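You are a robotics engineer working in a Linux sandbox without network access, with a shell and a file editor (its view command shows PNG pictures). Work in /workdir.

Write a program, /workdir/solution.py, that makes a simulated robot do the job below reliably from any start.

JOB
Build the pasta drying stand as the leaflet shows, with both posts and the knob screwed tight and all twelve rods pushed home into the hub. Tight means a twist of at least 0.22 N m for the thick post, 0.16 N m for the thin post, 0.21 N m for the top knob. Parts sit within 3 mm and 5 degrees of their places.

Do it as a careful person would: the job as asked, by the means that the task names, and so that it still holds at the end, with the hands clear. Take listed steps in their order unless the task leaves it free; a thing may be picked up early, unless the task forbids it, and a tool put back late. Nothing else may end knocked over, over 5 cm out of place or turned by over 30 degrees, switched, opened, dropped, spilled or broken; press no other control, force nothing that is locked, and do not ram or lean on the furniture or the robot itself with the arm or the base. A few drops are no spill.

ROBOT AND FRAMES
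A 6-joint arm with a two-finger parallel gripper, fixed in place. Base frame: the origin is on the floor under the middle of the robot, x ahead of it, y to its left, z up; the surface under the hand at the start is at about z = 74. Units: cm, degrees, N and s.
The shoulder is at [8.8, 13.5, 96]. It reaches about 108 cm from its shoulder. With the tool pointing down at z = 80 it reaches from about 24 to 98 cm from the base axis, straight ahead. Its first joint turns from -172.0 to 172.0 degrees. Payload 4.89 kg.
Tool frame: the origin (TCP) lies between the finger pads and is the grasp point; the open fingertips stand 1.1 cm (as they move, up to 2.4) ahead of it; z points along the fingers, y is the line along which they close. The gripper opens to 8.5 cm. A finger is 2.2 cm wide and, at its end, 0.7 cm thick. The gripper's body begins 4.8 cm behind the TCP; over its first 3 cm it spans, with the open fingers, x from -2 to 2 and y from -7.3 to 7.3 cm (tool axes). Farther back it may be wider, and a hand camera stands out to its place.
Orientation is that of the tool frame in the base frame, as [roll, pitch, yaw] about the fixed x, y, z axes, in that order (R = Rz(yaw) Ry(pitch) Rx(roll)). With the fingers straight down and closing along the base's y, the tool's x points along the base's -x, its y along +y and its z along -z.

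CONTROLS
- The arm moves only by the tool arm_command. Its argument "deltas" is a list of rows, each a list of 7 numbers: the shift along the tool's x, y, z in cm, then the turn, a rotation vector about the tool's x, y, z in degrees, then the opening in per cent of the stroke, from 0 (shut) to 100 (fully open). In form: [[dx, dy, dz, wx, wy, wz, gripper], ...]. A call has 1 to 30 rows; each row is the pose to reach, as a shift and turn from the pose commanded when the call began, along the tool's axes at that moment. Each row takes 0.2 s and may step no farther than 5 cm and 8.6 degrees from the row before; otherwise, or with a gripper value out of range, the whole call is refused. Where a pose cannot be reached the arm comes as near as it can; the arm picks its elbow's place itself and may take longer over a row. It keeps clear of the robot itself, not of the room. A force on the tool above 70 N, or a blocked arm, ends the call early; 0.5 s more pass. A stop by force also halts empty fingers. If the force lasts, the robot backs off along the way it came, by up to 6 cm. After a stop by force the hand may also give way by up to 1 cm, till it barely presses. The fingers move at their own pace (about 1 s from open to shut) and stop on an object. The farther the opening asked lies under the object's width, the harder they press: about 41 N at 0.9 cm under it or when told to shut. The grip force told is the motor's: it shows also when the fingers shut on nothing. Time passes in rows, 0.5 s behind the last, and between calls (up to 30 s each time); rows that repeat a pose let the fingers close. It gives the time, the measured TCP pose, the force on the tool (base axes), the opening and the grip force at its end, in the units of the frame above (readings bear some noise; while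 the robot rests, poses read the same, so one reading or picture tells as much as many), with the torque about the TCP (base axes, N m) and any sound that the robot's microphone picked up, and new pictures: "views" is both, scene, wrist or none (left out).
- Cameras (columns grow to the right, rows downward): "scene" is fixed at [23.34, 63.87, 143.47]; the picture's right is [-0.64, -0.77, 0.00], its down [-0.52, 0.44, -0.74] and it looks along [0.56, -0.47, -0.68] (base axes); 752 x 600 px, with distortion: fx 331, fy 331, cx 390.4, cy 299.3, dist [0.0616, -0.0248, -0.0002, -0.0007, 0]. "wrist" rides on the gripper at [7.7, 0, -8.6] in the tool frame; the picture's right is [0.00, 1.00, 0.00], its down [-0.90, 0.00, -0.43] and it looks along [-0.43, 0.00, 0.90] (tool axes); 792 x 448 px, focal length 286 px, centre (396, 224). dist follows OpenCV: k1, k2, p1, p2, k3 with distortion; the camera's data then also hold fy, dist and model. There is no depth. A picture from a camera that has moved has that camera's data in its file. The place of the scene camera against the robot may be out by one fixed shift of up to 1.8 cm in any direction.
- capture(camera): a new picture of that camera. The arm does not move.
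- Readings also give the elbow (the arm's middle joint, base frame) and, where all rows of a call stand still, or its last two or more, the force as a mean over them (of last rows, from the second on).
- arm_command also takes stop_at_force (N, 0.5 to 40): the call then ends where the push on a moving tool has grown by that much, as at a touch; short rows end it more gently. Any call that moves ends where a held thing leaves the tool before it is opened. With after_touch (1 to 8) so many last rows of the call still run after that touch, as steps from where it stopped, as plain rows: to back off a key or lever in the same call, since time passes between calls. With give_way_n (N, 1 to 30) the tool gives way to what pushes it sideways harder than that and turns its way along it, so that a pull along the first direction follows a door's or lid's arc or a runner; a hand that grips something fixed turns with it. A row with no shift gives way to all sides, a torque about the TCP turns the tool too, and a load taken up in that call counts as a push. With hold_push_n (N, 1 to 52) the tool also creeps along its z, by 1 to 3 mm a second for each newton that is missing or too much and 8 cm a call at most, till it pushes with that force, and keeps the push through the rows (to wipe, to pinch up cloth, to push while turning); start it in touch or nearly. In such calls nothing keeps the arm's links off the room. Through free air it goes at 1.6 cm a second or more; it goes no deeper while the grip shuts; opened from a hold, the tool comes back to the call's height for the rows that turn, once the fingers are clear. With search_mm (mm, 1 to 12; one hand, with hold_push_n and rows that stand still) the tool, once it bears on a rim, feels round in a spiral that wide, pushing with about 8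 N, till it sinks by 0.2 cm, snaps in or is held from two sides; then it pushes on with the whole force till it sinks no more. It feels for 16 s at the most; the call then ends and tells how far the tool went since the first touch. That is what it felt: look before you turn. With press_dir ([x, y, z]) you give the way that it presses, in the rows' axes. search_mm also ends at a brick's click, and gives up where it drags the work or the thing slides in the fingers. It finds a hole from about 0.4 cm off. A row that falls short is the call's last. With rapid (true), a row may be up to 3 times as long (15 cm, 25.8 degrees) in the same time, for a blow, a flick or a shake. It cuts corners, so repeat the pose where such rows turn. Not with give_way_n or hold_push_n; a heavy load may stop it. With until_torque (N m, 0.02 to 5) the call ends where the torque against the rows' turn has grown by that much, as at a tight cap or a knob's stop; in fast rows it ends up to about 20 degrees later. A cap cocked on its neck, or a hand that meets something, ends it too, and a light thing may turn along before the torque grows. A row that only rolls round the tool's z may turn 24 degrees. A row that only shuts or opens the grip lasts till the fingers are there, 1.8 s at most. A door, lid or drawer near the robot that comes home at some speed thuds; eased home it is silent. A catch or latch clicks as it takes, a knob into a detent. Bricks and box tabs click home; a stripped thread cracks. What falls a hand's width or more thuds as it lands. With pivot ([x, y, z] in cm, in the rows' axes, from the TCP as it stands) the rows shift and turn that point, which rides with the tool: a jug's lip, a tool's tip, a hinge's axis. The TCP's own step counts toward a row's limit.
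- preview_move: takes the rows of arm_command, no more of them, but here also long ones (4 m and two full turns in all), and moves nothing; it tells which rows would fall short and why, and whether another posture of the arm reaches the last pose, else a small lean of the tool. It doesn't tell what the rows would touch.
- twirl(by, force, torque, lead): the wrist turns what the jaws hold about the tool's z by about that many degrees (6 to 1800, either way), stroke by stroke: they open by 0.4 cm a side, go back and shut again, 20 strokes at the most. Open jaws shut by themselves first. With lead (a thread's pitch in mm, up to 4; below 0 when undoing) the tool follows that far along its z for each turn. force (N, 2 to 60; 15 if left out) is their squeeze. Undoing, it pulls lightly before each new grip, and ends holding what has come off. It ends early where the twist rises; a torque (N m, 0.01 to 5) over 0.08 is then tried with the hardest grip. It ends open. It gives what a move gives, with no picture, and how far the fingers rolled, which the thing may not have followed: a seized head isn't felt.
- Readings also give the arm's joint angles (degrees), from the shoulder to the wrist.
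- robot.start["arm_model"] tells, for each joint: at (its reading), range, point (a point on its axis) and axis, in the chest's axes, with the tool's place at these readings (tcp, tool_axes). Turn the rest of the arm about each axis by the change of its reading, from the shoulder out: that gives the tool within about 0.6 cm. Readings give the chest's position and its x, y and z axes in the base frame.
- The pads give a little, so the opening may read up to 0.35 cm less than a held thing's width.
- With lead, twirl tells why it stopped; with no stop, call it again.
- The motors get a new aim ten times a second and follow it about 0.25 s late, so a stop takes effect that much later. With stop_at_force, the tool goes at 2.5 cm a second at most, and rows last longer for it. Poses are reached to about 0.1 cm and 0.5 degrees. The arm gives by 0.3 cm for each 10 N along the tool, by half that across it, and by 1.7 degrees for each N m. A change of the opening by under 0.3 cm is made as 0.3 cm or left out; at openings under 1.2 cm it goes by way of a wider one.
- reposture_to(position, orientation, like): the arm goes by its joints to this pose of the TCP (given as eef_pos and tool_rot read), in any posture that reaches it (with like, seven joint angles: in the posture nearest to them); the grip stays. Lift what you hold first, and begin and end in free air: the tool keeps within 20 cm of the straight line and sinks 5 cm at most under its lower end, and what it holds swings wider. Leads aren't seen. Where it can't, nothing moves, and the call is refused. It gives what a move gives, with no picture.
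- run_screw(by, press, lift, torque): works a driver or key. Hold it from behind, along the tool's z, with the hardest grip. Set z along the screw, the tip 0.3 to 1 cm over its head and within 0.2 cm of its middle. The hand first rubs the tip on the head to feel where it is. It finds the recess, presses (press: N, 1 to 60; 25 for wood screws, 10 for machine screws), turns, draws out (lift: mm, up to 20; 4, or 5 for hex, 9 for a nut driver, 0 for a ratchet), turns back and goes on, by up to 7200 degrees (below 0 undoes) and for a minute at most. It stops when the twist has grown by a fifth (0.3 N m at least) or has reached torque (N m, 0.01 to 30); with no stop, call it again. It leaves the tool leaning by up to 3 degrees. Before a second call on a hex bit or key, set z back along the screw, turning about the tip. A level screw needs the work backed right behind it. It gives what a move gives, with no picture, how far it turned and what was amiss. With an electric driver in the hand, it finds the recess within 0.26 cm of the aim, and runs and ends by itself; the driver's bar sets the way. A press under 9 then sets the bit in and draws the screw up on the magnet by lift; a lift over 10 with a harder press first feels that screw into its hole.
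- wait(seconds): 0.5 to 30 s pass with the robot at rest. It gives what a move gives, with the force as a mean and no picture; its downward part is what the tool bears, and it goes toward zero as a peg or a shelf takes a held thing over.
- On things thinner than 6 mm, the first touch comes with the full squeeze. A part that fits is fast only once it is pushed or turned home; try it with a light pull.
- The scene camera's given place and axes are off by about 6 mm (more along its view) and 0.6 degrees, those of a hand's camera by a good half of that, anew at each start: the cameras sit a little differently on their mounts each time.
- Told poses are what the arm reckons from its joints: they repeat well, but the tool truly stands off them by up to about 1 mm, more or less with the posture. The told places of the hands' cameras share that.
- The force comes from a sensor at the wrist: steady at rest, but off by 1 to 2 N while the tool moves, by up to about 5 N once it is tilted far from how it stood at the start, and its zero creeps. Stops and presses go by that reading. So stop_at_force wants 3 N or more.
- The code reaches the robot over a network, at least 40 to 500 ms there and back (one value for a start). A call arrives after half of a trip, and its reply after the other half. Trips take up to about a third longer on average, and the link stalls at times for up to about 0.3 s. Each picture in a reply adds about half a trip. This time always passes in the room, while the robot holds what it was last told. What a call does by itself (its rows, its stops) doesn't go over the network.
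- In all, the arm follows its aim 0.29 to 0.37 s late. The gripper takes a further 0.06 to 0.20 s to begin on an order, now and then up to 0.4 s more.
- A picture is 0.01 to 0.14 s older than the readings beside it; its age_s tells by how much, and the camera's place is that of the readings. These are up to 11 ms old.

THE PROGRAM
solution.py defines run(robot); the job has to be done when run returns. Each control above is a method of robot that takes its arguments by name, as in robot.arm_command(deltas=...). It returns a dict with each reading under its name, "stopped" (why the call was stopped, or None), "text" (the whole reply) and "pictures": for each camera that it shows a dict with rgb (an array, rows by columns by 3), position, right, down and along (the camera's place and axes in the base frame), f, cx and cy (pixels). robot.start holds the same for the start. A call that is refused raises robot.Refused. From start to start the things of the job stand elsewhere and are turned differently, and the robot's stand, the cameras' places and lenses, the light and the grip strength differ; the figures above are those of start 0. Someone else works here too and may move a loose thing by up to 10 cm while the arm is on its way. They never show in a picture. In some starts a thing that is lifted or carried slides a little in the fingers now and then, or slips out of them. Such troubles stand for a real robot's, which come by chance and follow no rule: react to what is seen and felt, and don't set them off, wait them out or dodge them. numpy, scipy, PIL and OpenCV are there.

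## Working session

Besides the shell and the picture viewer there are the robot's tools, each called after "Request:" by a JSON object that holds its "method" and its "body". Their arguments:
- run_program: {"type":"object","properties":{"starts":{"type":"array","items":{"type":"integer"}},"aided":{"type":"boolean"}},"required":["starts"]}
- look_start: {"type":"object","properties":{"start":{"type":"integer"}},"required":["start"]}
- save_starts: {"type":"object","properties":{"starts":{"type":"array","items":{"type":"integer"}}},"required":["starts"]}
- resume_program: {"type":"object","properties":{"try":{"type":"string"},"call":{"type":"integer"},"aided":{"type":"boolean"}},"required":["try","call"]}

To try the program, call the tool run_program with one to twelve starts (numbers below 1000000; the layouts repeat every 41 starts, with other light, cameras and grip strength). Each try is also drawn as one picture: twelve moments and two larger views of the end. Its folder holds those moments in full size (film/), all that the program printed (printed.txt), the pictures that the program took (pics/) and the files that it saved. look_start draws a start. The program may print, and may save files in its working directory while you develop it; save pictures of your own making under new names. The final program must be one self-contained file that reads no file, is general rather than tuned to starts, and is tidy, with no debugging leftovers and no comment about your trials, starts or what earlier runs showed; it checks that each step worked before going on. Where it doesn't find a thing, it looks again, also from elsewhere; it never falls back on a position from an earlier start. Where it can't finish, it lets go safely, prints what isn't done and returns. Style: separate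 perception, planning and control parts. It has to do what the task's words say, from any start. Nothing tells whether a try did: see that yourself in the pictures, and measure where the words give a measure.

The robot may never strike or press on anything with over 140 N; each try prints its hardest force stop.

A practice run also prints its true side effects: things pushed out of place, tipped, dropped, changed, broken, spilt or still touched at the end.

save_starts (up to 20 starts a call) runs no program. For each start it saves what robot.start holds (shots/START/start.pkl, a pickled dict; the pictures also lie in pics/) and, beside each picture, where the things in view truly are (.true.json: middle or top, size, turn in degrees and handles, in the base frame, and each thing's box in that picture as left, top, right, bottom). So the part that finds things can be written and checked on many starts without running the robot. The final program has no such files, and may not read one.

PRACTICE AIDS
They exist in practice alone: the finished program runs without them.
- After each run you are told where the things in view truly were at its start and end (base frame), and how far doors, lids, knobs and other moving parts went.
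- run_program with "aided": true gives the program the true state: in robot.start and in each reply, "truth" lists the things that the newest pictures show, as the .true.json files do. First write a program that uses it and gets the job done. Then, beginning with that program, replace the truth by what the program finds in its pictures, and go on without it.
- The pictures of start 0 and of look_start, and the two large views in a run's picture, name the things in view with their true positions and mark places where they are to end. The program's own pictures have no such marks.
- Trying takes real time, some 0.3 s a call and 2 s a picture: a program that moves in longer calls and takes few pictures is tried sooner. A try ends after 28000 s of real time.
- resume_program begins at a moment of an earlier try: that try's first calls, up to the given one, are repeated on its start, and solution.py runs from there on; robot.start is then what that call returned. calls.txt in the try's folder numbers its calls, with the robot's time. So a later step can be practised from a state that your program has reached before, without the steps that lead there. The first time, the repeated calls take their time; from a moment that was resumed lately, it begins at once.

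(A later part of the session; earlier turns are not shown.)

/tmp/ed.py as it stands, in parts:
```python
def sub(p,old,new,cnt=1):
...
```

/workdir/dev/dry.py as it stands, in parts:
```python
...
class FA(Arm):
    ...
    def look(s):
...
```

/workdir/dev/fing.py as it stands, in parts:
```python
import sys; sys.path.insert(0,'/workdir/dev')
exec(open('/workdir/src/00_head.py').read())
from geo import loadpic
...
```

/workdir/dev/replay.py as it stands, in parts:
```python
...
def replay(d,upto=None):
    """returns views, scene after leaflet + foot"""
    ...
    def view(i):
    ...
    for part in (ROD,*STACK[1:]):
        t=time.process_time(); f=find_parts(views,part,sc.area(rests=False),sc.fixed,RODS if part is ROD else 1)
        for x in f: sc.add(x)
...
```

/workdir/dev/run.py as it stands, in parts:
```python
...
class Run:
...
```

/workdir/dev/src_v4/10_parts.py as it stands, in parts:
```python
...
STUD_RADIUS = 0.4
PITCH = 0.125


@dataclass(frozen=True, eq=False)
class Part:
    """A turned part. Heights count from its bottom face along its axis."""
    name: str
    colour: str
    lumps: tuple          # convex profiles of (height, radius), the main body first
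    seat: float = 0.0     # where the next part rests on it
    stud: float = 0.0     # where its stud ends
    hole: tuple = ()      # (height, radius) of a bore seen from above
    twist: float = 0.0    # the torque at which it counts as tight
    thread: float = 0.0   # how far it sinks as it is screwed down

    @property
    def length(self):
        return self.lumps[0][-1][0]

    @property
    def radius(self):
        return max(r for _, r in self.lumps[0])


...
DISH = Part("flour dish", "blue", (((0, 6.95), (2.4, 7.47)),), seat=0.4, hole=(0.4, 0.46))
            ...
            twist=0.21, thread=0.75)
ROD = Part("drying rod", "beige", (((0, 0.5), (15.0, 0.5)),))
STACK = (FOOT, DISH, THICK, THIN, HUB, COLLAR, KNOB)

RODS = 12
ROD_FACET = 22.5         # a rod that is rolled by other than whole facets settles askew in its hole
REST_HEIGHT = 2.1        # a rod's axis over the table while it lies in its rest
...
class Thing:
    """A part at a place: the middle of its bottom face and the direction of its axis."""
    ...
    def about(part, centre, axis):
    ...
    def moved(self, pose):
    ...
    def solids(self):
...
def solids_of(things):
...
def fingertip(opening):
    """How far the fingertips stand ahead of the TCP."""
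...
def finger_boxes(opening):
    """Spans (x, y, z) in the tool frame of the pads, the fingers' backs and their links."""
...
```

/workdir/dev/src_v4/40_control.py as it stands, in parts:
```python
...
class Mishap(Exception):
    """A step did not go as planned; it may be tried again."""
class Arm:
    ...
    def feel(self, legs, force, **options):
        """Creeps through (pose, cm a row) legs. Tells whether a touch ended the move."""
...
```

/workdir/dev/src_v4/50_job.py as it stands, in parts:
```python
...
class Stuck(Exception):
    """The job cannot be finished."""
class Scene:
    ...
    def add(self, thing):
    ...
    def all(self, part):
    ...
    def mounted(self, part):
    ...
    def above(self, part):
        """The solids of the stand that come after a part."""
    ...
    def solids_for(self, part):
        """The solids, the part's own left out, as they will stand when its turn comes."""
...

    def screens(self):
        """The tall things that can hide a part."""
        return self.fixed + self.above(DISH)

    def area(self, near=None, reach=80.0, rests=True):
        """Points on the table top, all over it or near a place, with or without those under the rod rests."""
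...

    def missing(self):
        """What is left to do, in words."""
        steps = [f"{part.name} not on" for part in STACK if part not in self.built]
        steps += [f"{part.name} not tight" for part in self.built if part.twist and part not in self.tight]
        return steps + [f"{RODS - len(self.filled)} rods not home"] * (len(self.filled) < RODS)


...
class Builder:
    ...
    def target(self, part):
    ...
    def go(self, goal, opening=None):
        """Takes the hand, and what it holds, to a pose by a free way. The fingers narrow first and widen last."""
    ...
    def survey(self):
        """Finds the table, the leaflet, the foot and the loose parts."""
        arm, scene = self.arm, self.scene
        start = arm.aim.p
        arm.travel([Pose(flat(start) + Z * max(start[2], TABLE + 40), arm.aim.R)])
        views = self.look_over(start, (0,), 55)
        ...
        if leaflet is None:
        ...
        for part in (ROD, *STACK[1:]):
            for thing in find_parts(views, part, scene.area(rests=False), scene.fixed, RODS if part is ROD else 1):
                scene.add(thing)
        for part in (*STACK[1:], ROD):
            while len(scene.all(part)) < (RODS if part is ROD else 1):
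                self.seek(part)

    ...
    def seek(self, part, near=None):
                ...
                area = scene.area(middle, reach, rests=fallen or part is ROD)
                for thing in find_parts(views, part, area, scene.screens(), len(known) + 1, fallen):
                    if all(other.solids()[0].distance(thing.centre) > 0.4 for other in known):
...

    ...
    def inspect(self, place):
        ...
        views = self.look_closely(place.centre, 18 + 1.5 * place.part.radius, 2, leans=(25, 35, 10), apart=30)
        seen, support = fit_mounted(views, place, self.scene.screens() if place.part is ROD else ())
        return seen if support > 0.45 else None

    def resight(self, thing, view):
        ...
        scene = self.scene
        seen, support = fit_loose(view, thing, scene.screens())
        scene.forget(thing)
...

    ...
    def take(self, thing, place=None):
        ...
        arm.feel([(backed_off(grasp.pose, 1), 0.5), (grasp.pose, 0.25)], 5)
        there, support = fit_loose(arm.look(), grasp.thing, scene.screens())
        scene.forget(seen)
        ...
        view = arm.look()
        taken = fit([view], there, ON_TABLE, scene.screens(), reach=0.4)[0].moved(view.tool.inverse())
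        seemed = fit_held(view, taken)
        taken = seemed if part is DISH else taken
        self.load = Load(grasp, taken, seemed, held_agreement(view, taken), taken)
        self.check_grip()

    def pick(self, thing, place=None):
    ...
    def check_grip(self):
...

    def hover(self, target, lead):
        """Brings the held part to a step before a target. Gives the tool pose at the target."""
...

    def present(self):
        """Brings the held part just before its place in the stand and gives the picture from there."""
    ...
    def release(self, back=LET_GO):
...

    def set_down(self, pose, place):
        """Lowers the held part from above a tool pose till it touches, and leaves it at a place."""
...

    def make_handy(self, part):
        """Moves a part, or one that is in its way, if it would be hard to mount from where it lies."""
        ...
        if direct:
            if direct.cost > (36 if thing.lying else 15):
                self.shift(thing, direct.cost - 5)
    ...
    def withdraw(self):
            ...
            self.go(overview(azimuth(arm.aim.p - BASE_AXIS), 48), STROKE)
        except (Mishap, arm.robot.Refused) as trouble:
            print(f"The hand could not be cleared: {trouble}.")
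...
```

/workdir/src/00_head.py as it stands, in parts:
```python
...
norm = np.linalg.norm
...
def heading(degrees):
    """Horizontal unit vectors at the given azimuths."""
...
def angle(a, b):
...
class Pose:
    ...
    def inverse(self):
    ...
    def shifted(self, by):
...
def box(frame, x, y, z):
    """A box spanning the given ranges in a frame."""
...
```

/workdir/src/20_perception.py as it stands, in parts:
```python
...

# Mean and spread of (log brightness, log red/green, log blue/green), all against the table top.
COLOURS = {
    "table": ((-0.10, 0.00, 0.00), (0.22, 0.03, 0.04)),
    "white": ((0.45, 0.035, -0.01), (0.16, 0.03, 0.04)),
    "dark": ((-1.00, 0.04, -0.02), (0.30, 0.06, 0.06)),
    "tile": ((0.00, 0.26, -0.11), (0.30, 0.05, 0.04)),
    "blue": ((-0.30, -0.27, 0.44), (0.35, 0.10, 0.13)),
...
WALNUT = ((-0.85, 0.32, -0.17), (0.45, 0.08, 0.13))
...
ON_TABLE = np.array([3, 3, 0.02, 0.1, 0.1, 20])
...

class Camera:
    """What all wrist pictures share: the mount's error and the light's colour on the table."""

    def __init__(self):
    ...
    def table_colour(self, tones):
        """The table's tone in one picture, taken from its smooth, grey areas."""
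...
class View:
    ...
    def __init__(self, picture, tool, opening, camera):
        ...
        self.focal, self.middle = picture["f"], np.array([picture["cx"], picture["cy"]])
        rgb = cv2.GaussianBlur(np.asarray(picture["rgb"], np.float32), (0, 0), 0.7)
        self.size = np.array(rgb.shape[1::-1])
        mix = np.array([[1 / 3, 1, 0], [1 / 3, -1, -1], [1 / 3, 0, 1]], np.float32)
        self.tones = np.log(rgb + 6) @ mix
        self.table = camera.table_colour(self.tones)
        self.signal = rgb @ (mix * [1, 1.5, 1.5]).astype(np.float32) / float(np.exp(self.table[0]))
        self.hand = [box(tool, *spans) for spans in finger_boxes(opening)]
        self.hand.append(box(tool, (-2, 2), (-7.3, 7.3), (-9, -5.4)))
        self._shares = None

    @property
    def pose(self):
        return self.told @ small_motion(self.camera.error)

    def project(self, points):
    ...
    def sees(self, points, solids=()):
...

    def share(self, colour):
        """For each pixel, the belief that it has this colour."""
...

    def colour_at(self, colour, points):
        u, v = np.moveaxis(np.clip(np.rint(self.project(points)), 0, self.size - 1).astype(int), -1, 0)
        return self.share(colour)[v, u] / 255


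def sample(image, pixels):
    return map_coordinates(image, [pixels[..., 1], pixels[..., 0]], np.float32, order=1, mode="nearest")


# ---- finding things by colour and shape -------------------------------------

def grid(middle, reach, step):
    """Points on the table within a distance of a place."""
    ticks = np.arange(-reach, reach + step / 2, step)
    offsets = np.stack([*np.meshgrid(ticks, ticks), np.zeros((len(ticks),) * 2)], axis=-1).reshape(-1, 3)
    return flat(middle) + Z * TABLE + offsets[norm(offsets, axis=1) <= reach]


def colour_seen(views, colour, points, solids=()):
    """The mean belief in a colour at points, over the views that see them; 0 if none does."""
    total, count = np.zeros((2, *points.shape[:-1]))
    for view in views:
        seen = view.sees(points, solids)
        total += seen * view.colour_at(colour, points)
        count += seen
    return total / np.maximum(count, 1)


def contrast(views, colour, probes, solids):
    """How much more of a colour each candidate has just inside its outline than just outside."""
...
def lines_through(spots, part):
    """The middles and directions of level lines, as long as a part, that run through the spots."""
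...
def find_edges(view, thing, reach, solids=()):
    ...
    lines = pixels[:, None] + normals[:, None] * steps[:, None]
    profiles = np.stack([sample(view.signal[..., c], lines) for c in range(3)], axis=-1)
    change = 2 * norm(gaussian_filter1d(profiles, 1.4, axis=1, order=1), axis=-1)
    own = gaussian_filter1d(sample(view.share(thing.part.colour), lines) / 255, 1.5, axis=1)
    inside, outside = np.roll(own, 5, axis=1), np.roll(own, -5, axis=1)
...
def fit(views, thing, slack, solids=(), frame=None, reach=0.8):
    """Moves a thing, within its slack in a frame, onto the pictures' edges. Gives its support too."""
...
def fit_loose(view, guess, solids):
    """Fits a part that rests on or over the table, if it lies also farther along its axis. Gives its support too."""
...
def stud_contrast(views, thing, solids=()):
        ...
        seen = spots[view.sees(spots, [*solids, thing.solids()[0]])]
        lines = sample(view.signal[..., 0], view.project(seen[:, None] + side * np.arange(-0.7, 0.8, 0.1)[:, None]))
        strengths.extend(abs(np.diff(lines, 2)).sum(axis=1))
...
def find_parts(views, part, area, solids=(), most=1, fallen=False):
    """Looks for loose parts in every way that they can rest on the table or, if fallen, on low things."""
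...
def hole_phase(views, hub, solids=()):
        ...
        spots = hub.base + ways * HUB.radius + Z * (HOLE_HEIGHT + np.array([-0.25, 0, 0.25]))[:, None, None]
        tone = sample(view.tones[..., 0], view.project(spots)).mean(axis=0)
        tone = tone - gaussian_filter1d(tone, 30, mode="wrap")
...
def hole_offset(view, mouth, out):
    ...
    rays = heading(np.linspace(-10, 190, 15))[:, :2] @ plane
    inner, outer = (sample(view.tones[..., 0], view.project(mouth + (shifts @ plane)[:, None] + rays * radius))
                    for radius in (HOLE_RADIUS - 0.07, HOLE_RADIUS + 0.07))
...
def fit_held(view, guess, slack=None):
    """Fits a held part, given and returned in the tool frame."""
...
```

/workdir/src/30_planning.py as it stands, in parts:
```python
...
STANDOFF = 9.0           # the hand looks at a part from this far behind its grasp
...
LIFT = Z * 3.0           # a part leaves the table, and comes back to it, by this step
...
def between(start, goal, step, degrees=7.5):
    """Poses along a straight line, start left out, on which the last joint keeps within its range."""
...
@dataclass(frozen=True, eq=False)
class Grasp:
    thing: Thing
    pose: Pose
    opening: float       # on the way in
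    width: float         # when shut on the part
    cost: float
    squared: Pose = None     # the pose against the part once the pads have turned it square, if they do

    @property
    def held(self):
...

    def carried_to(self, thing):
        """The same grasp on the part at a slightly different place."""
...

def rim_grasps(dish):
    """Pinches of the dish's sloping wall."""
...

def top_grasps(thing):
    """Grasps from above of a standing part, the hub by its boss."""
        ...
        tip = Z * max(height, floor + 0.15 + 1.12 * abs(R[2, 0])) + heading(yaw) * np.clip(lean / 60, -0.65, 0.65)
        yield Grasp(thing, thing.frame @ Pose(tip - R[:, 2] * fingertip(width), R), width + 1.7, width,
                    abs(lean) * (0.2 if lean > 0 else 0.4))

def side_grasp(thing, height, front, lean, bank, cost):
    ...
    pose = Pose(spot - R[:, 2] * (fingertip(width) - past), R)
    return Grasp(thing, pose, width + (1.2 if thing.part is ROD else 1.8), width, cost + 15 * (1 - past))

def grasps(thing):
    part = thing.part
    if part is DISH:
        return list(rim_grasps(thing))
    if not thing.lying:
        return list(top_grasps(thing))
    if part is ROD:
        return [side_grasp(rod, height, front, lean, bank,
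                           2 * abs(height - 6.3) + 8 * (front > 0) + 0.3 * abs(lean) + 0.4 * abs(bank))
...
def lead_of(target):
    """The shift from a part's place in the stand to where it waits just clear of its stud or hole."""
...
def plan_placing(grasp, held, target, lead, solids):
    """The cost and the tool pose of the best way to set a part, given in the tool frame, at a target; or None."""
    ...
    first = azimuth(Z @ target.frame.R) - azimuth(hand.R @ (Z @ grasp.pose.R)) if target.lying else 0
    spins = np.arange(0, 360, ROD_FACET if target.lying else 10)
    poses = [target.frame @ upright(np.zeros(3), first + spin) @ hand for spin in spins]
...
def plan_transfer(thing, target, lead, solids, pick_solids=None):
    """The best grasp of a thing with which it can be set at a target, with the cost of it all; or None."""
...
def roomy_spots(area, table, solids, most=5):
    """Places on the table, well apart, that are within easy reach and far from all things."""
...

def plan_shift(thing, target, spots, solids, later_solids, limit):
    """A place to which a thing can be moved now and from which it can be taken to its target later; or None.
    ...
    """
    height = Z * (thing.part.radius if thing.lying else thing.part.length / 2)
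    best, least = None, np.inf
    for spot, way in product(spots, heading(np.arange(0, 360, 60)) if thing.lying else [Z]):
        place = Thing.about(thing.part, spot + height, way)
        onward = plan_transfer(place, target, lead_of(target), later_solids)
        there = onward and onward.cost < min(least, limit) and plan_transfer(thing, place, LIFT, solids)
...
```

```bash
cd /workdir && PYTHONPATH=dev python3 - <<'EOF'
from ed import *
P,L,J,H='src/20_perception.py','src/30_planning.py','src/50_job.py','src/00_head.py'
# lighter views
between(P,"        rgb = cv2.GaussianBlur(np.asarray(picture","    @property\n    def pose(self):\n        return self.told",'''        rgb = cv2.GaussianBlur(np.asarray(picture["rgb"], np.float32), (0, 0), 0.7)
        self.size = np.array(rgb.shape[1::-1])
        self.planes = cv2.split(np.rint(rgb).astype(np.uint8))
        tones = tones_of(rgb)
        self.table = camera.table_colour(tones)
        self.shares = colour_shares(tones - np.float32(self.table))
        self.hand = [box(tool, *spans) for spans in finger_boxes(opening)]
        self.hand.append(box(tool, (-2, 2), (-7.3, 7.3), (-9, -5.4)))

''')
between(P,"    def share(self, colour):","# ---- finding things by colour",'''    def colour_at(self, colour, points):
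        u, v = np.moveaxis(np.clip(np.rint(self.project(points)), 0, self.size - 1).astype(int), -1, 0)
        return self.shares[colour][v, u] / 255

    def rgb_at(self, pixels):
        return np.stack([sample(plane, pixels) for plane in self.planes], axis=-1)

    def brightness_at(self, points):
        return tones_of(self.rgb_at(self.project(points)))[..., 0]

    def signal_at(self, pixels):
        """Brightness and two colour differences, in units of the table's brightness."""
        return self.rgb_at(pixels) @ (MIX * [1, 1.5, 1.5]) / np.exp(self.table[0])


''')
sub(P,'''

class Camera:''','''

def sample(image, pixels):
    return map_coordinates(image, [pixels[..., 1], pixels[..., 0]], np.float32, order=1, mode="nearest")


def tones_of(rgb):
    return np.log(rgb + 6) @ MIX


def colour_shares(tones):
    """For each colour, an image of the belief, from 0 to 255, that a pixel has it."""
    def weight(mean, spread):
        distance = (((tones - np.float32(mean)) / np.float32(spread)) ** 2).sum(axis=2)
        return (1 + distance / 8) ** -5.5 / float(np.prod(spread))

    weights, walnut = {name: weight(*model) for name, model in COLOURS.items()}, weight(*WALNUT)
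    total = sum(weights.values())
    shares = {name: w / total for name, w in weights.items()}
    shares["walnut"] = (walnut + weights["wood"] + weights["tile"]) / (walnut + total)
    return {name: (255 * share).astype(np.uint8) for name, share in shares.items()}


class Camera:''')
sub(P,'''# Mean and spread of (log brightness, log red/green, log blue/green), all against the table top.
COLOURS''','''# Takes log RGB to tones: log brightness, log red/green and log blue/green.
MIX = np.array([[1 / 3, 1, 0], [1 / 3, -1, -1], [1 / 3, 0, 1]], np.float32)
# Mean and spread of each colour's tones, against those of the table top.
COLOURS''')
sub(P,'''    profiles = np.stack([sample(view.signal[..., c], lines) for c in range(3)], axis=-1)
    change = 2 * norm(gaussian_filter1d(profiles, 1.4''','''    change = 2 * norm(gaussian_filter1d(view.signal_at(lines), 1.4''')
sub(P,"view.share(thing.part.colour)","view.shares[thing.part.colour]")
sub(P,'''lines = sample(view.signal[..., 0], view.project(seen[:, None] + side * np.arange(-0.7, 0.8, 0.1)[:, None]))''',
      '''lines = view.signal_at(view.project(seen[:, None] + side * np.arange(-0.7, 0.8, 0.1)[:, None]))[..., 0]''')
sub(P,"tone = sample(view.tones[..., 0], view.project(spots)).mean(axis=0)","tone = view.brightness_at(spots).mean(axis=0)")
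sub(P,"inner, outer = (sample(view.tones[..., 0], view.project(mouth + (shifts @ plane)[:, None] + rays * radius))","inner, outer = (view.brightness_at(mouth + (shifts @ plane)[:, None] + rays * radius)")
# grasps
between(L,"class Grasp:","    def carried_to",'''class Grasp:
    thing: Thing
    pose: Pose
    held: Thing          # the part in the tool frame
    opening: float       # on the way in
    width: float         # when shut on the part
    cost: float

''')
between(L,"def rim_grasps(dish):","def top_grasps",'''def rim_pinch(yaw, flip, lean, height):
    """A tool pose, in the dish's frame, with the fingertips to both sides of its wall."""
    out, a = heading(yaw), np.radians(lean)
    z, x = -Z * np.cos(a) - out * np.sin(a), flip * np.cross(Z, out)
    return Pose(out * (6.75 + 0.22 * height) + Z * height - z * fingertip(0), np.column_stack([x, np.cross(z, x), z]))


def rim_grasps(dish):
    """Pinches of the dish's wall. A hand that leans more than the wall does tips the dish up as it shuts."""
    for yaw, flip, lean in product(range(0, 360, 15), (1, -1), DISH_SLOPE + np.arange(0, 43, 7)):
        height = max(0.8, 0.15 + 1.85 * np.sin(np.radians(lean)))
        held = Thing(DISH, np.zeros(3), Z).moved(rim_pinch(yaw, flip, DISH_SLOPE, height).inverse())
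        yield Grasp(dish, dish.frame @ rim_pinch(yaw, flip, lean, height), held, 2.2, 0.47, lean - DISH_SLOPE)


''')
sub(L,'''        yield Grasp(thing, thing.frame @ Pose(tip - R[:, 2] * fingertip(width), R), width + 1.7, width,
                    abs(lean) * (0.2 if lean > 0 else 0.4))''','''        pose = thing.frame @ Pose(tip - R[:, 2] * fingertip(width), R)
        yield Grasp(thing, pose, thing.moved(pose.inverse()), width + 1.7, width, max(0.2 * lean, -0.4 * lean))''')
sub(L,'''    return Grasp(thing, pose, width + (1.2 if thing.part is ROD else 1.8), width, cost + 15 * (1 - past))''',
'''    opening = width + (1.2 if thing.part is ROD else 1.8)
    return Grasp(thing, pose, thing.moved(pose.inverse()), opening, width, cost + 15 * (1 - past))''')
sub(L,'''def plan_shift(''','''def laid_at(thing, spots):
    """The ways that a thing can rest at the spots without being tipped."""
    height = Z * (thing.part.radius if thing.lying else thing.part.length / 2)
    ways = heading(np.arange(0, 360, 60)) if thing.lying else [Z]
    return [Thing.about(thing.part, spot + height, way) for spot, way in product(spots, ways)]


def plan_shift(''')
sub(L,'''    height = Z * (thing.part.radius if thing.lying else thing.part.length / 2)
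    best, least = None, np.inf
    for spot, way in product(spots, heading(np.arange(0, 360, 60)) if thing.lying else [Z]):
        place = Thing.about(thing.part, spot + height, way)
''','''    best, least = None, np.inf
    for place in laid_at(thing, spots):
''')
sub('src/10_parts.py',"RODS = 12\n","DISH_SLOPE = 12.5        # of its wall, from upright\nRODS = 12\n")
# job
sub(J,'''    def screens(self):
        """The tall things that can hide a part."""
        return self.fixed + self.above(DISH)
''','''    def screens(self, part):
        """The things that can hide a part."""
        return self.fixed + self.above(DISH) + solids_of(t for t in self.loose if t.part not in (part, ROD))
''')
sub(J,'''            for thing in find_parts(views, part, scene.area(rests=False), scene.fixed, RODS if part is ROD else 1):
                scene.add(thing)
        for part in (*STACK[1:], ROD):
            while len(scene.all(part)) < (RODS if part is ROD else 1):''','''            for thing in find_parts(views, part, scene.area(rests=False), scene.screens(part), part.count):
                scene.add(thing)
        for part in (*STACK[1:], ROD):
            while len(scene.all(part)) < part.count:''')
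sub('src/10_parts.py',"    thread: float = 0.0   # how far it sinks as it is screwed down\n","    thread: float = 0.0   # how far it sinks as it is screwed down\n    count: int = 1\n")
sub('src/10_parts.py',"(((0, 0.5), (15.0, 0.5)),))","(((0, 0.5), (15.0, 0.5)),), count=RODS)")
sub('src/10_parts.py',"RODS = 12\nROD_FACET","ROD_FACET")
sub('src/10_parts.py',"PITCH = 0.125\n","PITCH = 0.125\nRODS = 12\n")
sub(J,"area, scene.screens(), len(known)","area, scene.screens(part), len(known)")
sub(J,"self.scene.screens() if place.part is ROD else ()","self.scene.screens(ROD) if place.part is ROD else ()")
sub(J,"fit_loose(view, thing, scene.screens())","fit_loose(view, thing, scene.screens(thing.part))")
sub(J,"fit_loose(arm.look(), grasp.thing, scene.screens())","fit_loose(arm.look(), grasp.thing, scene.screens(part))")
sub(J,'''        taken = fit([view], there, ON_TABLE, scene.screens(), reach=0.4)[0].moved(view.tool.inverse())
        seemed = fit_held(view, taken)
        taken = seemed if part is DISH else taken
''','''        if part is DISH:
            taken = seemed = fit_held(view, grasp.held)
        else:
            taken = fit([view], there, ON_TABLE, scene.screens(part), reach=0.4)[0].moved(view.tool.inverse())
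            seemed = fit_held(view, taken)
''')
between(J,"    def hover(self","    def present(",'''    def placing(self, target, lead):
        """The best tool pose that has the held part at a target; or None."""
        load = self.load
        plan = plan_placing(load.grasp, load.now, target, lead, self.scene.solids(rests=target.part is not ROD))
        return plan and plan[1]

    def hover(self, target, lead):
        """Brings the held part to a step before a target. Gives the tool pose at the target."""
        self.check_grip()
        pose = self.placing(target, lead)
        if pose is None:
            raise Mishap(f"the {target.part.name} cannot reach its place as it is held")
        self.go(pose.shifted(lead))
        return pose

''')
between(J,"    def set_down(self","    def make_handy(",'''    def set_down(self, place):
        """Lowers the held part at a place till it touches, and leaves it there."""
        pose = self.hover(place, LIFT)
        self.arm.feel([(pose.shifted(Z * 1.0), 0.4), (pose.shifted(-Z * 0.5), 0.15)], 4)
        self.check_grip()
        self.scene.loose.append(place)
        self.release(STANDOFF)

    def put_back(self):
        """Sets the held part down where it was taken from, or else at a roomy place."""
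        thing = self.load.grasp.thing
        for place in (thing, *laid_at(thing, self.scene.roomy_spots(thing))):
            if self.placing(place, LIFT):
                return self.set_down(place)
        raise Stuck(f"the {thing.part.name} cannot be set down")

    def shift(self, thing, limit=np.inf):
        """Moves a thing to a roomy place, if that is easy enough. Tells whether it did."""
        scene, part = self.scene, thing.part
        place = plan_shift(thing, self.target(part), scene.roomy_spots(thing), scene.solids(thing),
                           scene.solids_for(part), limit)
        if place:
            self.pick(thing, place)
            self.set_down(place)
        return bool(place)

''')
sub(J,'''    def missing(self):''','''    def roomy_spots(self, but):
        return roomy_spots(self.area()[::7], self.table, self.solids(but))

    def missing(self):''')
sub(J,"except (Mishap, arm.robot.Refused) as trouble:","except (Mishap, Stuck, arm.robot.Refused) as trouble:")
EOF
grep -n "view.tones\|\.signal\b\|\.share(" src/*.py dev/hook.py; cd dev; sed -i 's/sc.area(rests=False),sc.fixed,/sc.area(rests=False),sc.screens(part),/' replay.py; python3 replay.py runs/033_start33; python3 replay.py runs/033_start19; cat dry.py
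```

```text
mem 239.30078125 [ 81.62 -51.05  74.  ] -36.000000000000014
drying rod 12 [array([ 46.69, -30.53,  76.1 ])] cpu 28.4 mem 239
flour dish 1 [array([ 99.05, -21.1 ,  75.22])] cpu 2.5 mem 239
thick post 1 [array([ 53.03, -42.69,  75.8 ])] cpu 4.0 mem 239
thin post 1 [array([ 59.23, -46.13,  78.25])] cpu 3.7 mem 239
rod hub 1 [array([ 49.93, -65.14,  75.21])] cpu 1.0 mem 239
brass collar 1 [array([76.24, -9.94, 74.5 ])] cpu 1.6 mem 239
top knob 1 [array([108.27,   4.8 ,  75.7 ])] cpu 1.6 mem 239
mem 239.45703125 [ 78.53 -51.16  74.  ] -46.00000000000001
drying rod 12 [array([68.51, -9.57, 76.12])] cpu 20.4 mem 239
flour dish 1 [array([ 91.71, -18.6 ,  75.22])] cpu 2.4 mem 239
thick post 1 [array([ 73.54, -41.55,  75.78])] cpu 3.0 mem 239
thin post 1 [array([ 57.49, -59.27,  78.25])] cpu 2.8 mem 239
rod hub 1 [array([ 43.94, -70.04,  75.19])] cpu 0.8 mem 239
brass collar 1 [array([ 79.38, -43.92,  74.5 ])] cpu 1.5 mem 239
top knob 1 [array([ 79.57, -26.55,  75.71])] cpu 1.7 mem 239
"""planning-only dry run of the whole job on recorded scenes"""
import sys; from run import *
import lib
G=lib.__dict__
class FakeRobot:
    class Refused(Exception): pass
    start=dict(eef_pos=[55,0,116],tool_rot=[180,0,180],grip_width=8.5)
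class FA(Arm):
    def __init__(s): s.robot=FakeRobot; s.aim=overview(-20,55); s.opening=8.5; s.w=8.5; s.rows=0; s.b=None
    pose=property(lambda s:s.aim); width=property(lambda s:s.b.load.grasp.width if s.b.load else max(s.opening,0)); roll=property(lambda s:float(roll_of(s.aim.p,s.aim.R)))
    def send(s,rows,**o):
        s.rows+=len(rows); s.aim=s.aim@small_motion(np.array(rows[-1],float)); return True
    reply=dict(stopped=None)
    def look(s):
        v=View.__new__(View); v.hand=[]; v.tool=s.aim; return v
STAT={}
for nm in('detour','ramble'):
    def mk(nm,f):
        def w(*a):
            t=time.time(); r=f(*a); k=nm+str(a[2].keywords['near'])+('+' if r else '-'); STAT[k]=STAT.get(k,0)+1; return r
        return w
    G[nm]=mk(nm,G[nm])
def dry(sc,phase,verbose=False):
    b=Builder.__new__(Builder); b.scene=sc; b.arm=a=FA(); a.b=b; b.load=None; b.hole=None; notes=[]
    def take(t,pl=None):
        g=b.plan(t,pl)
        if g is None: raise Stuck('no grasp '+t.part.name)
        if pl: notes.append('shift %s %s>%s c%.0f l%.0f b%.0f'%(t.part.name,t.centre[:2].round(0),pl.centre[:2].round(0),g.cost,-np.degrees(np.arcsin(g.pose.R[2,0])),np.degrees(np.arcsin(g.pose.R[2,1]))))
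        elif g.cost>(36 if t.lying else 20): notes.append('%s c%.0f'%(t.part.name,g.cost))
        b.go(backed_off(g.pose,STANDOFF),g.opening); a.aim=g.pose; sc.forget(t); b.load=Load(g,g.held,g.held,1,g.held); a.opening=0
    b.take=take; pick=b.pick
    def place():
        t=b.target(b.load.now.part); p=b.hover(t,lead_of(t)); a.aim=p; b.release(); return p
    step=''
    try:
        for part in STACK[1:]:
            if part is THICK:
                for q in STACK[2:]:
                    step='handy '+q.name
                    if sc.all(q): b.make_handy(q)
            if not sc.all(part): notes.append('no '+part.name); sc.built.append(part); continue
            step=part.name; b.make_handy(part); pick(sc.all(part)[0]); place(); sc.built.append(part)
            if part.twist:
                step+=' screw'; w=2*part.radius; p=sc.mounted(part).at(part.length+{THICK:.2,THIN:2.1,KNOB:-.6}[part]); st=Pose(p,rolled(p,-Z,np.array(-160.)))
                bf=way_out(st,w+1.4,sc.solids())
                if bf is None: raise Stuck('no way in')
                if abs(bf.p[2]-p[2])<1: notes.append(part.name+' sideways')
                b.go(bf,w+1.4); a.aim=Pose(p,rolled(p,-Z,np.array(np.random.uniform(-46,26)))); sc.tight.add(part)
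                if way_out(a.aim,w+1.4,sc.solids()) is None: notes.append('no way out')
                b.draw_back()
            step=part.name+' inspect'; n=len(b.look_closely(sc.mounted(part).centre,18+1.5*part.radius,2,leans=(25,35,10),apart=30))
            if n<2: notes.append(step+' %d'%n)
        step='holes'; n=len(b.look_closely(sc.mounted(HUB).centre,22,2,leans=(30,40),apart=30)); sc.phase=phase
        if n<2: notes.append(step+' %d'%n)
        for i in range(len(sc.all(ROD))):
            step='rod %d'%i; pick(b.choose_rod()); ld=b.load; p=place(); sc.filled.add(b.hole)
            bank=np.degrees(np.arcsin(p.R[2,1]))
            if abs(bank)>3 or ld.now.axis[0]<0: notes.append('h%d b%.0f%s'%(b.hole,bank,'F'*int(ld.now.axis[0]<0)))
        step='final'; n=len(b.look_closely(sc.mounted(HUB).centre,30,3))
        if n<3: notes.append(step+' %d'%n)
        b.withdraw()
    except (Stuck,Mishap) as e: notes.append('FAILED at %s: %s'%(step,e))
    return notes,a.rows
if __name__=='__main__':
    from t2 import allruns; A=allruns()
    for k in sys.argv[1:]:
        STAT.clear(); t0=time.time(); r=Run(A[int(k)]); n,rows=dry(r.scene(),np.random.uniform(-15,15)); print(k,'%.0fs'%(time.time()-t0),rows,{k:v for k,v in STAT.items() if k[0]=='r'} or '',*n,sep='; ',flush=True)
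```

```bash
cd /workdir/dev && cat > t4.py <<'EOF'
from replay import *
import cProfile,pstats
views,sc,leaf,view=replay('runs/033_start33')
pr=cProfile.Profile(); pr.enable()
f=find_parts(views,ROD,sc.area(rests=False),sc.screens(ROD),12)
pr.disable(); pstats.Stats(pr).sort_stats('cumtime').print_stats(16)
for h in (2.1,.5):
    c=sc.area()+Z*h; c=c[colour_seen(views,'beige',c,sc.fixed)>0.3]; print(len(c),len(lines_through(c,ROD)[0]))
EOF
python3 t4.py | cut -c1-150 | tail -26
```

```text
         1973050 function calls in 29.388 seconds

   Ordered by: cumulative time
   List reduced from 262 to 16 due to restriction <16>

   ncalls  tottime  percall  cumtime  percall filename:lineno(function)
        1    0.000    0.000   29.401   29.401 /workdir/src/20_perception.py:417(find_parts)
        2    0.001    0.001   27.690   13.845 /workdir/src/20_perception.py:180(candidates)
        2    0.000    0.000   26.529   13.265 /workdir/src/20_perception.py:168(likeness)
       32    0.000    0.000   26.529    0.829 /workdir/src/20_perception.py:177(<genexpr>)
       30    0.034    0.001   26.529    0.884 /workdir/src/20_perception.py:142(contrast)
     3016    3.018    0.001   25.261    0.008 /workdir/src/20_perception.py:101(sees)
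    28756    3.839    0.000   20.851    0.001 /workdir/src/00_head.py:122(hides)
   133007   15.553    0.000   15.553    0.000 {method 'reduce' of 'numpy.ufunc' objects}
    58707    0.021    0.000    7.398    0.000 {method 'max' of 'numpy.ndarray' objects}
    57512    0.023    0.000    7.384    0.000 {method 'min' of 'numpy.ndarray' objects}
    65845    1.991    0.000    1.991    0.000 /workdir/src/00_head.py:87(local)
       17    0.005    0.000    1.702    0.100 /workdir/src/20_perception.py:350(fit)
     6032    0.990    0.000    1.699    0.000 /workdir/src/20_perception.py:97(project)
     1105    0.097    0.000    1.661    0.002 /workdir/src/20_perception.py:307(find_edges)


1471 4687
2053 53691
```

```bash
cd /workdir && PYTHONPATH=dev python3 - <<'EOF'
from ed import *
P,L,J,H='src/20_perception.py','src/30_planning.py','src/50_job.py','src/00_head.py'
between(H,"    def distance(self, points):","def box(frame",'''    def coordinates(self, points):
        """The x, y and z of points in the solid's frame, along the first axis."""
        return np.tensordot(self.pose.R, points - self.pose.p, (0, -1))

    def distance(self, points):
        x, y, z = abs(self.coordinates(points))
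        spans = (np.sqrt(x * x + y * y), z) if self.round else (x, y, z)
        q = np.array([span - half for span, half in zip(spans, self.half[-len(spans):])])
        return np.sqrt(np.sum(np.maximum(q, 0) ** 2, axis=0)) + np.minimum(q.max(axis=0), 0)

    def hides(self, eye, points):
        """Whether the line of sight from the eye to each of a list of points passes through the solid."""
        start, half = self.coordinates(eye)[:, None], self.half[:, None] - 0.04
        way = self.coordinates(points) - start + 1e-9
        middle, span = -start / way, abs(half / way)
        enter, leave = (middle - span).max(axis=0), (middle + span).min(axis=0)
        if self.round:
            a, b = way[0] ** 2 + way[1] ** 2, way[0] * start[0] + way[1] * start[1]
            root = np.sqrt(np.maximum(b * b - a * (start[0] ** 2 + start[1] ** 2 - half[0] ** 2), 0))
            enter, leave = np.maximum(enter, (-b - root) / a), np.minimum(leave, (root - b) / a)
        return np.maximum(enter, 0) < np.minimum(leave, 1)


''')
between(P,"    def sees(self","    def colour_at",'''    def sees(self, points, solids=()):
        (u, v), eye = np.moveaxis(self.project(points), -1, 0), self.pose.p
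        seen = (u > 2) & (u < self.size[0] - 3) & (v > 2) & (v < self.size[1] - 3)
        framed = points[seen]
        seen[seen] = ~np.any([solid.hides(eye, framed) for solid in (*self.hand, *solids)], axis=0)
        return seen

''')
EOF
cd dev; python3 t4.py | cut -c1-150 | tail -22 | head -12;  python3 replay.py runs/033_start33; python3 dry.py 30 37 19 11
```

```text
   ncalls  tottime  percall  cumtime  percall filename:lineno(function)
        1    0.000    0.000    9.754    9.754 /workdir/src/20_perception.py:417(find_parts)
        2    0.001    0.001    7.726    3.863 /workdir/src/20_perception.py:180(candidates)
        2    0.000    0.000    7.124    3.562 /workdir/src/20_perception.py:168(likeness)
       32    0.000    0.000    7.124    0.223 /workdir/src/20_perception.py:177(<genexpr>)
       30    0.034    0.001    7.124    0.237 /workdir/src/20_perception.py:142(contrast)
     3016    0.412    0.000    5.543    0.002 /workdir/src/20_perception.py:101(sees)
    28756    1.645    0.000    4.134    0.000 /workdir/src/00_head.py:124(hides)
    57602    1.089    0.000    2.029    0.000 /workdir/src/00_head.py:114(coordinates)
       17    0.006    0.000    2.019    0.119 /workdir/src/20_perception.py:350(fit)
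     1105    0.106    0.000    1.973    0.002 /workdir/src/20_perception.py:307(find_edges)
mem 230.66796875 [ 81.62 -51.05  74.  ] -36.000000000000014
drying rod 12 [array([ 46.69, -30.53,  76.1 ])] cpu 8.9 mem 231
flour dish 1 [array([ 99.05, -21.1 ,  75.22])] cpu 0.8 mem 231
thick post 1 [array([ 53.03, -42.69,  75.8 ])] cpu 1.3 mem 231
thin post 1 [array([ 59.23, -46.13,  78.25])] cpu 1.1 mem 231
rod hub 1 [array([ 49.93, -65.14,  75.21])] cpu 0.4 mem 231
brass collar 1 [array([76.24, -9.94, 74.5 ])] cpu 0.6 mem 231
top knob 1 [array([108.27,   4.8 ,  75.7 ])] cpu 0.6 mem 231
30; 37s; 1318; ; shift flour dish [110. -13.]>[ 41. -65.] c8 l-0 b19; shift thick post [ 88. -23.]>[ 28. -54.] c0 l-0 b0; h11 b-7
37; 21s; 1244; ; shift brass collar [103. -28.]>[ 38. -64.] c52 l-50 b0; h9 b-8; h10 b23; h11 b0F
19; 28s; 1067; ; shift thick post [ 74. -42.]>[ 53. -47.] c1 l-0 b0; no brass collar
11; 34s; 1124; ; shift thick post [ 77. -45.]>[ 46. -62.] c2 l-0 b0; h10 b0F
```

```bash
cd /workdir && PYTHONPATH=dev python3 - <<'EOF'
from ed import *
P,L,J,H='src/20_perception.py','src/30_planning.py','src/50_job.py','src/00_head.py'
sub(J,"            if direct.cost > (36 if thing.lying else 15):","            if direct.cost > (36 if thing.lying else 15) and part is not DISH:")
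EOF
cd dev; cat > t4.py <<'EOF'
from run import *
r=Run('runs/033_start30'); sc=r.scene()
d=sc.all(DISH)[0]
for x,y in ((110.2,-12.7),(114,-11),(117.4,-9.1),(120,-9),(122,-5)):
    t=Thing(DISH,np.array([x,y,74.]),Z); g=plan_transfer(t,sc.mounted(DISH),lead_of(sc.mounted(DISH)),sc.solids(d))
    print(x,y,g and (round(g.cost,1),angle(g.pose.R[:,2],-Z).round(1),g.pose.p,g.held.base,g.held.axis))
EOF
python3 t4.py; cd ..; ./build.sh all
```

```text
110.2 -12.7 (np.float64(15.3), np.float64(19.5), array([102.74, -14.7 ,  77.06]), array([-0.  ,  6.59,  4.68]), array([ 0.  ,  0.22, -0.98]))
114 -11 (np.float64(19.5), np.float64(26.5), array([106.24, -13.08,  77.12]), array([0.  , 6.59, 4.86]), array([ 0.  ,  0.22, -0.98]))
117.4 -9.1 (np.float64(24.6), np.float64(33.5), array([109.07,  -9.1 ,  77.17]), array([-0.  ,  6.59,  5.06]), array([ 0.  ,  0.22, -0.98]))
120 -9 None
122 -5 None
```

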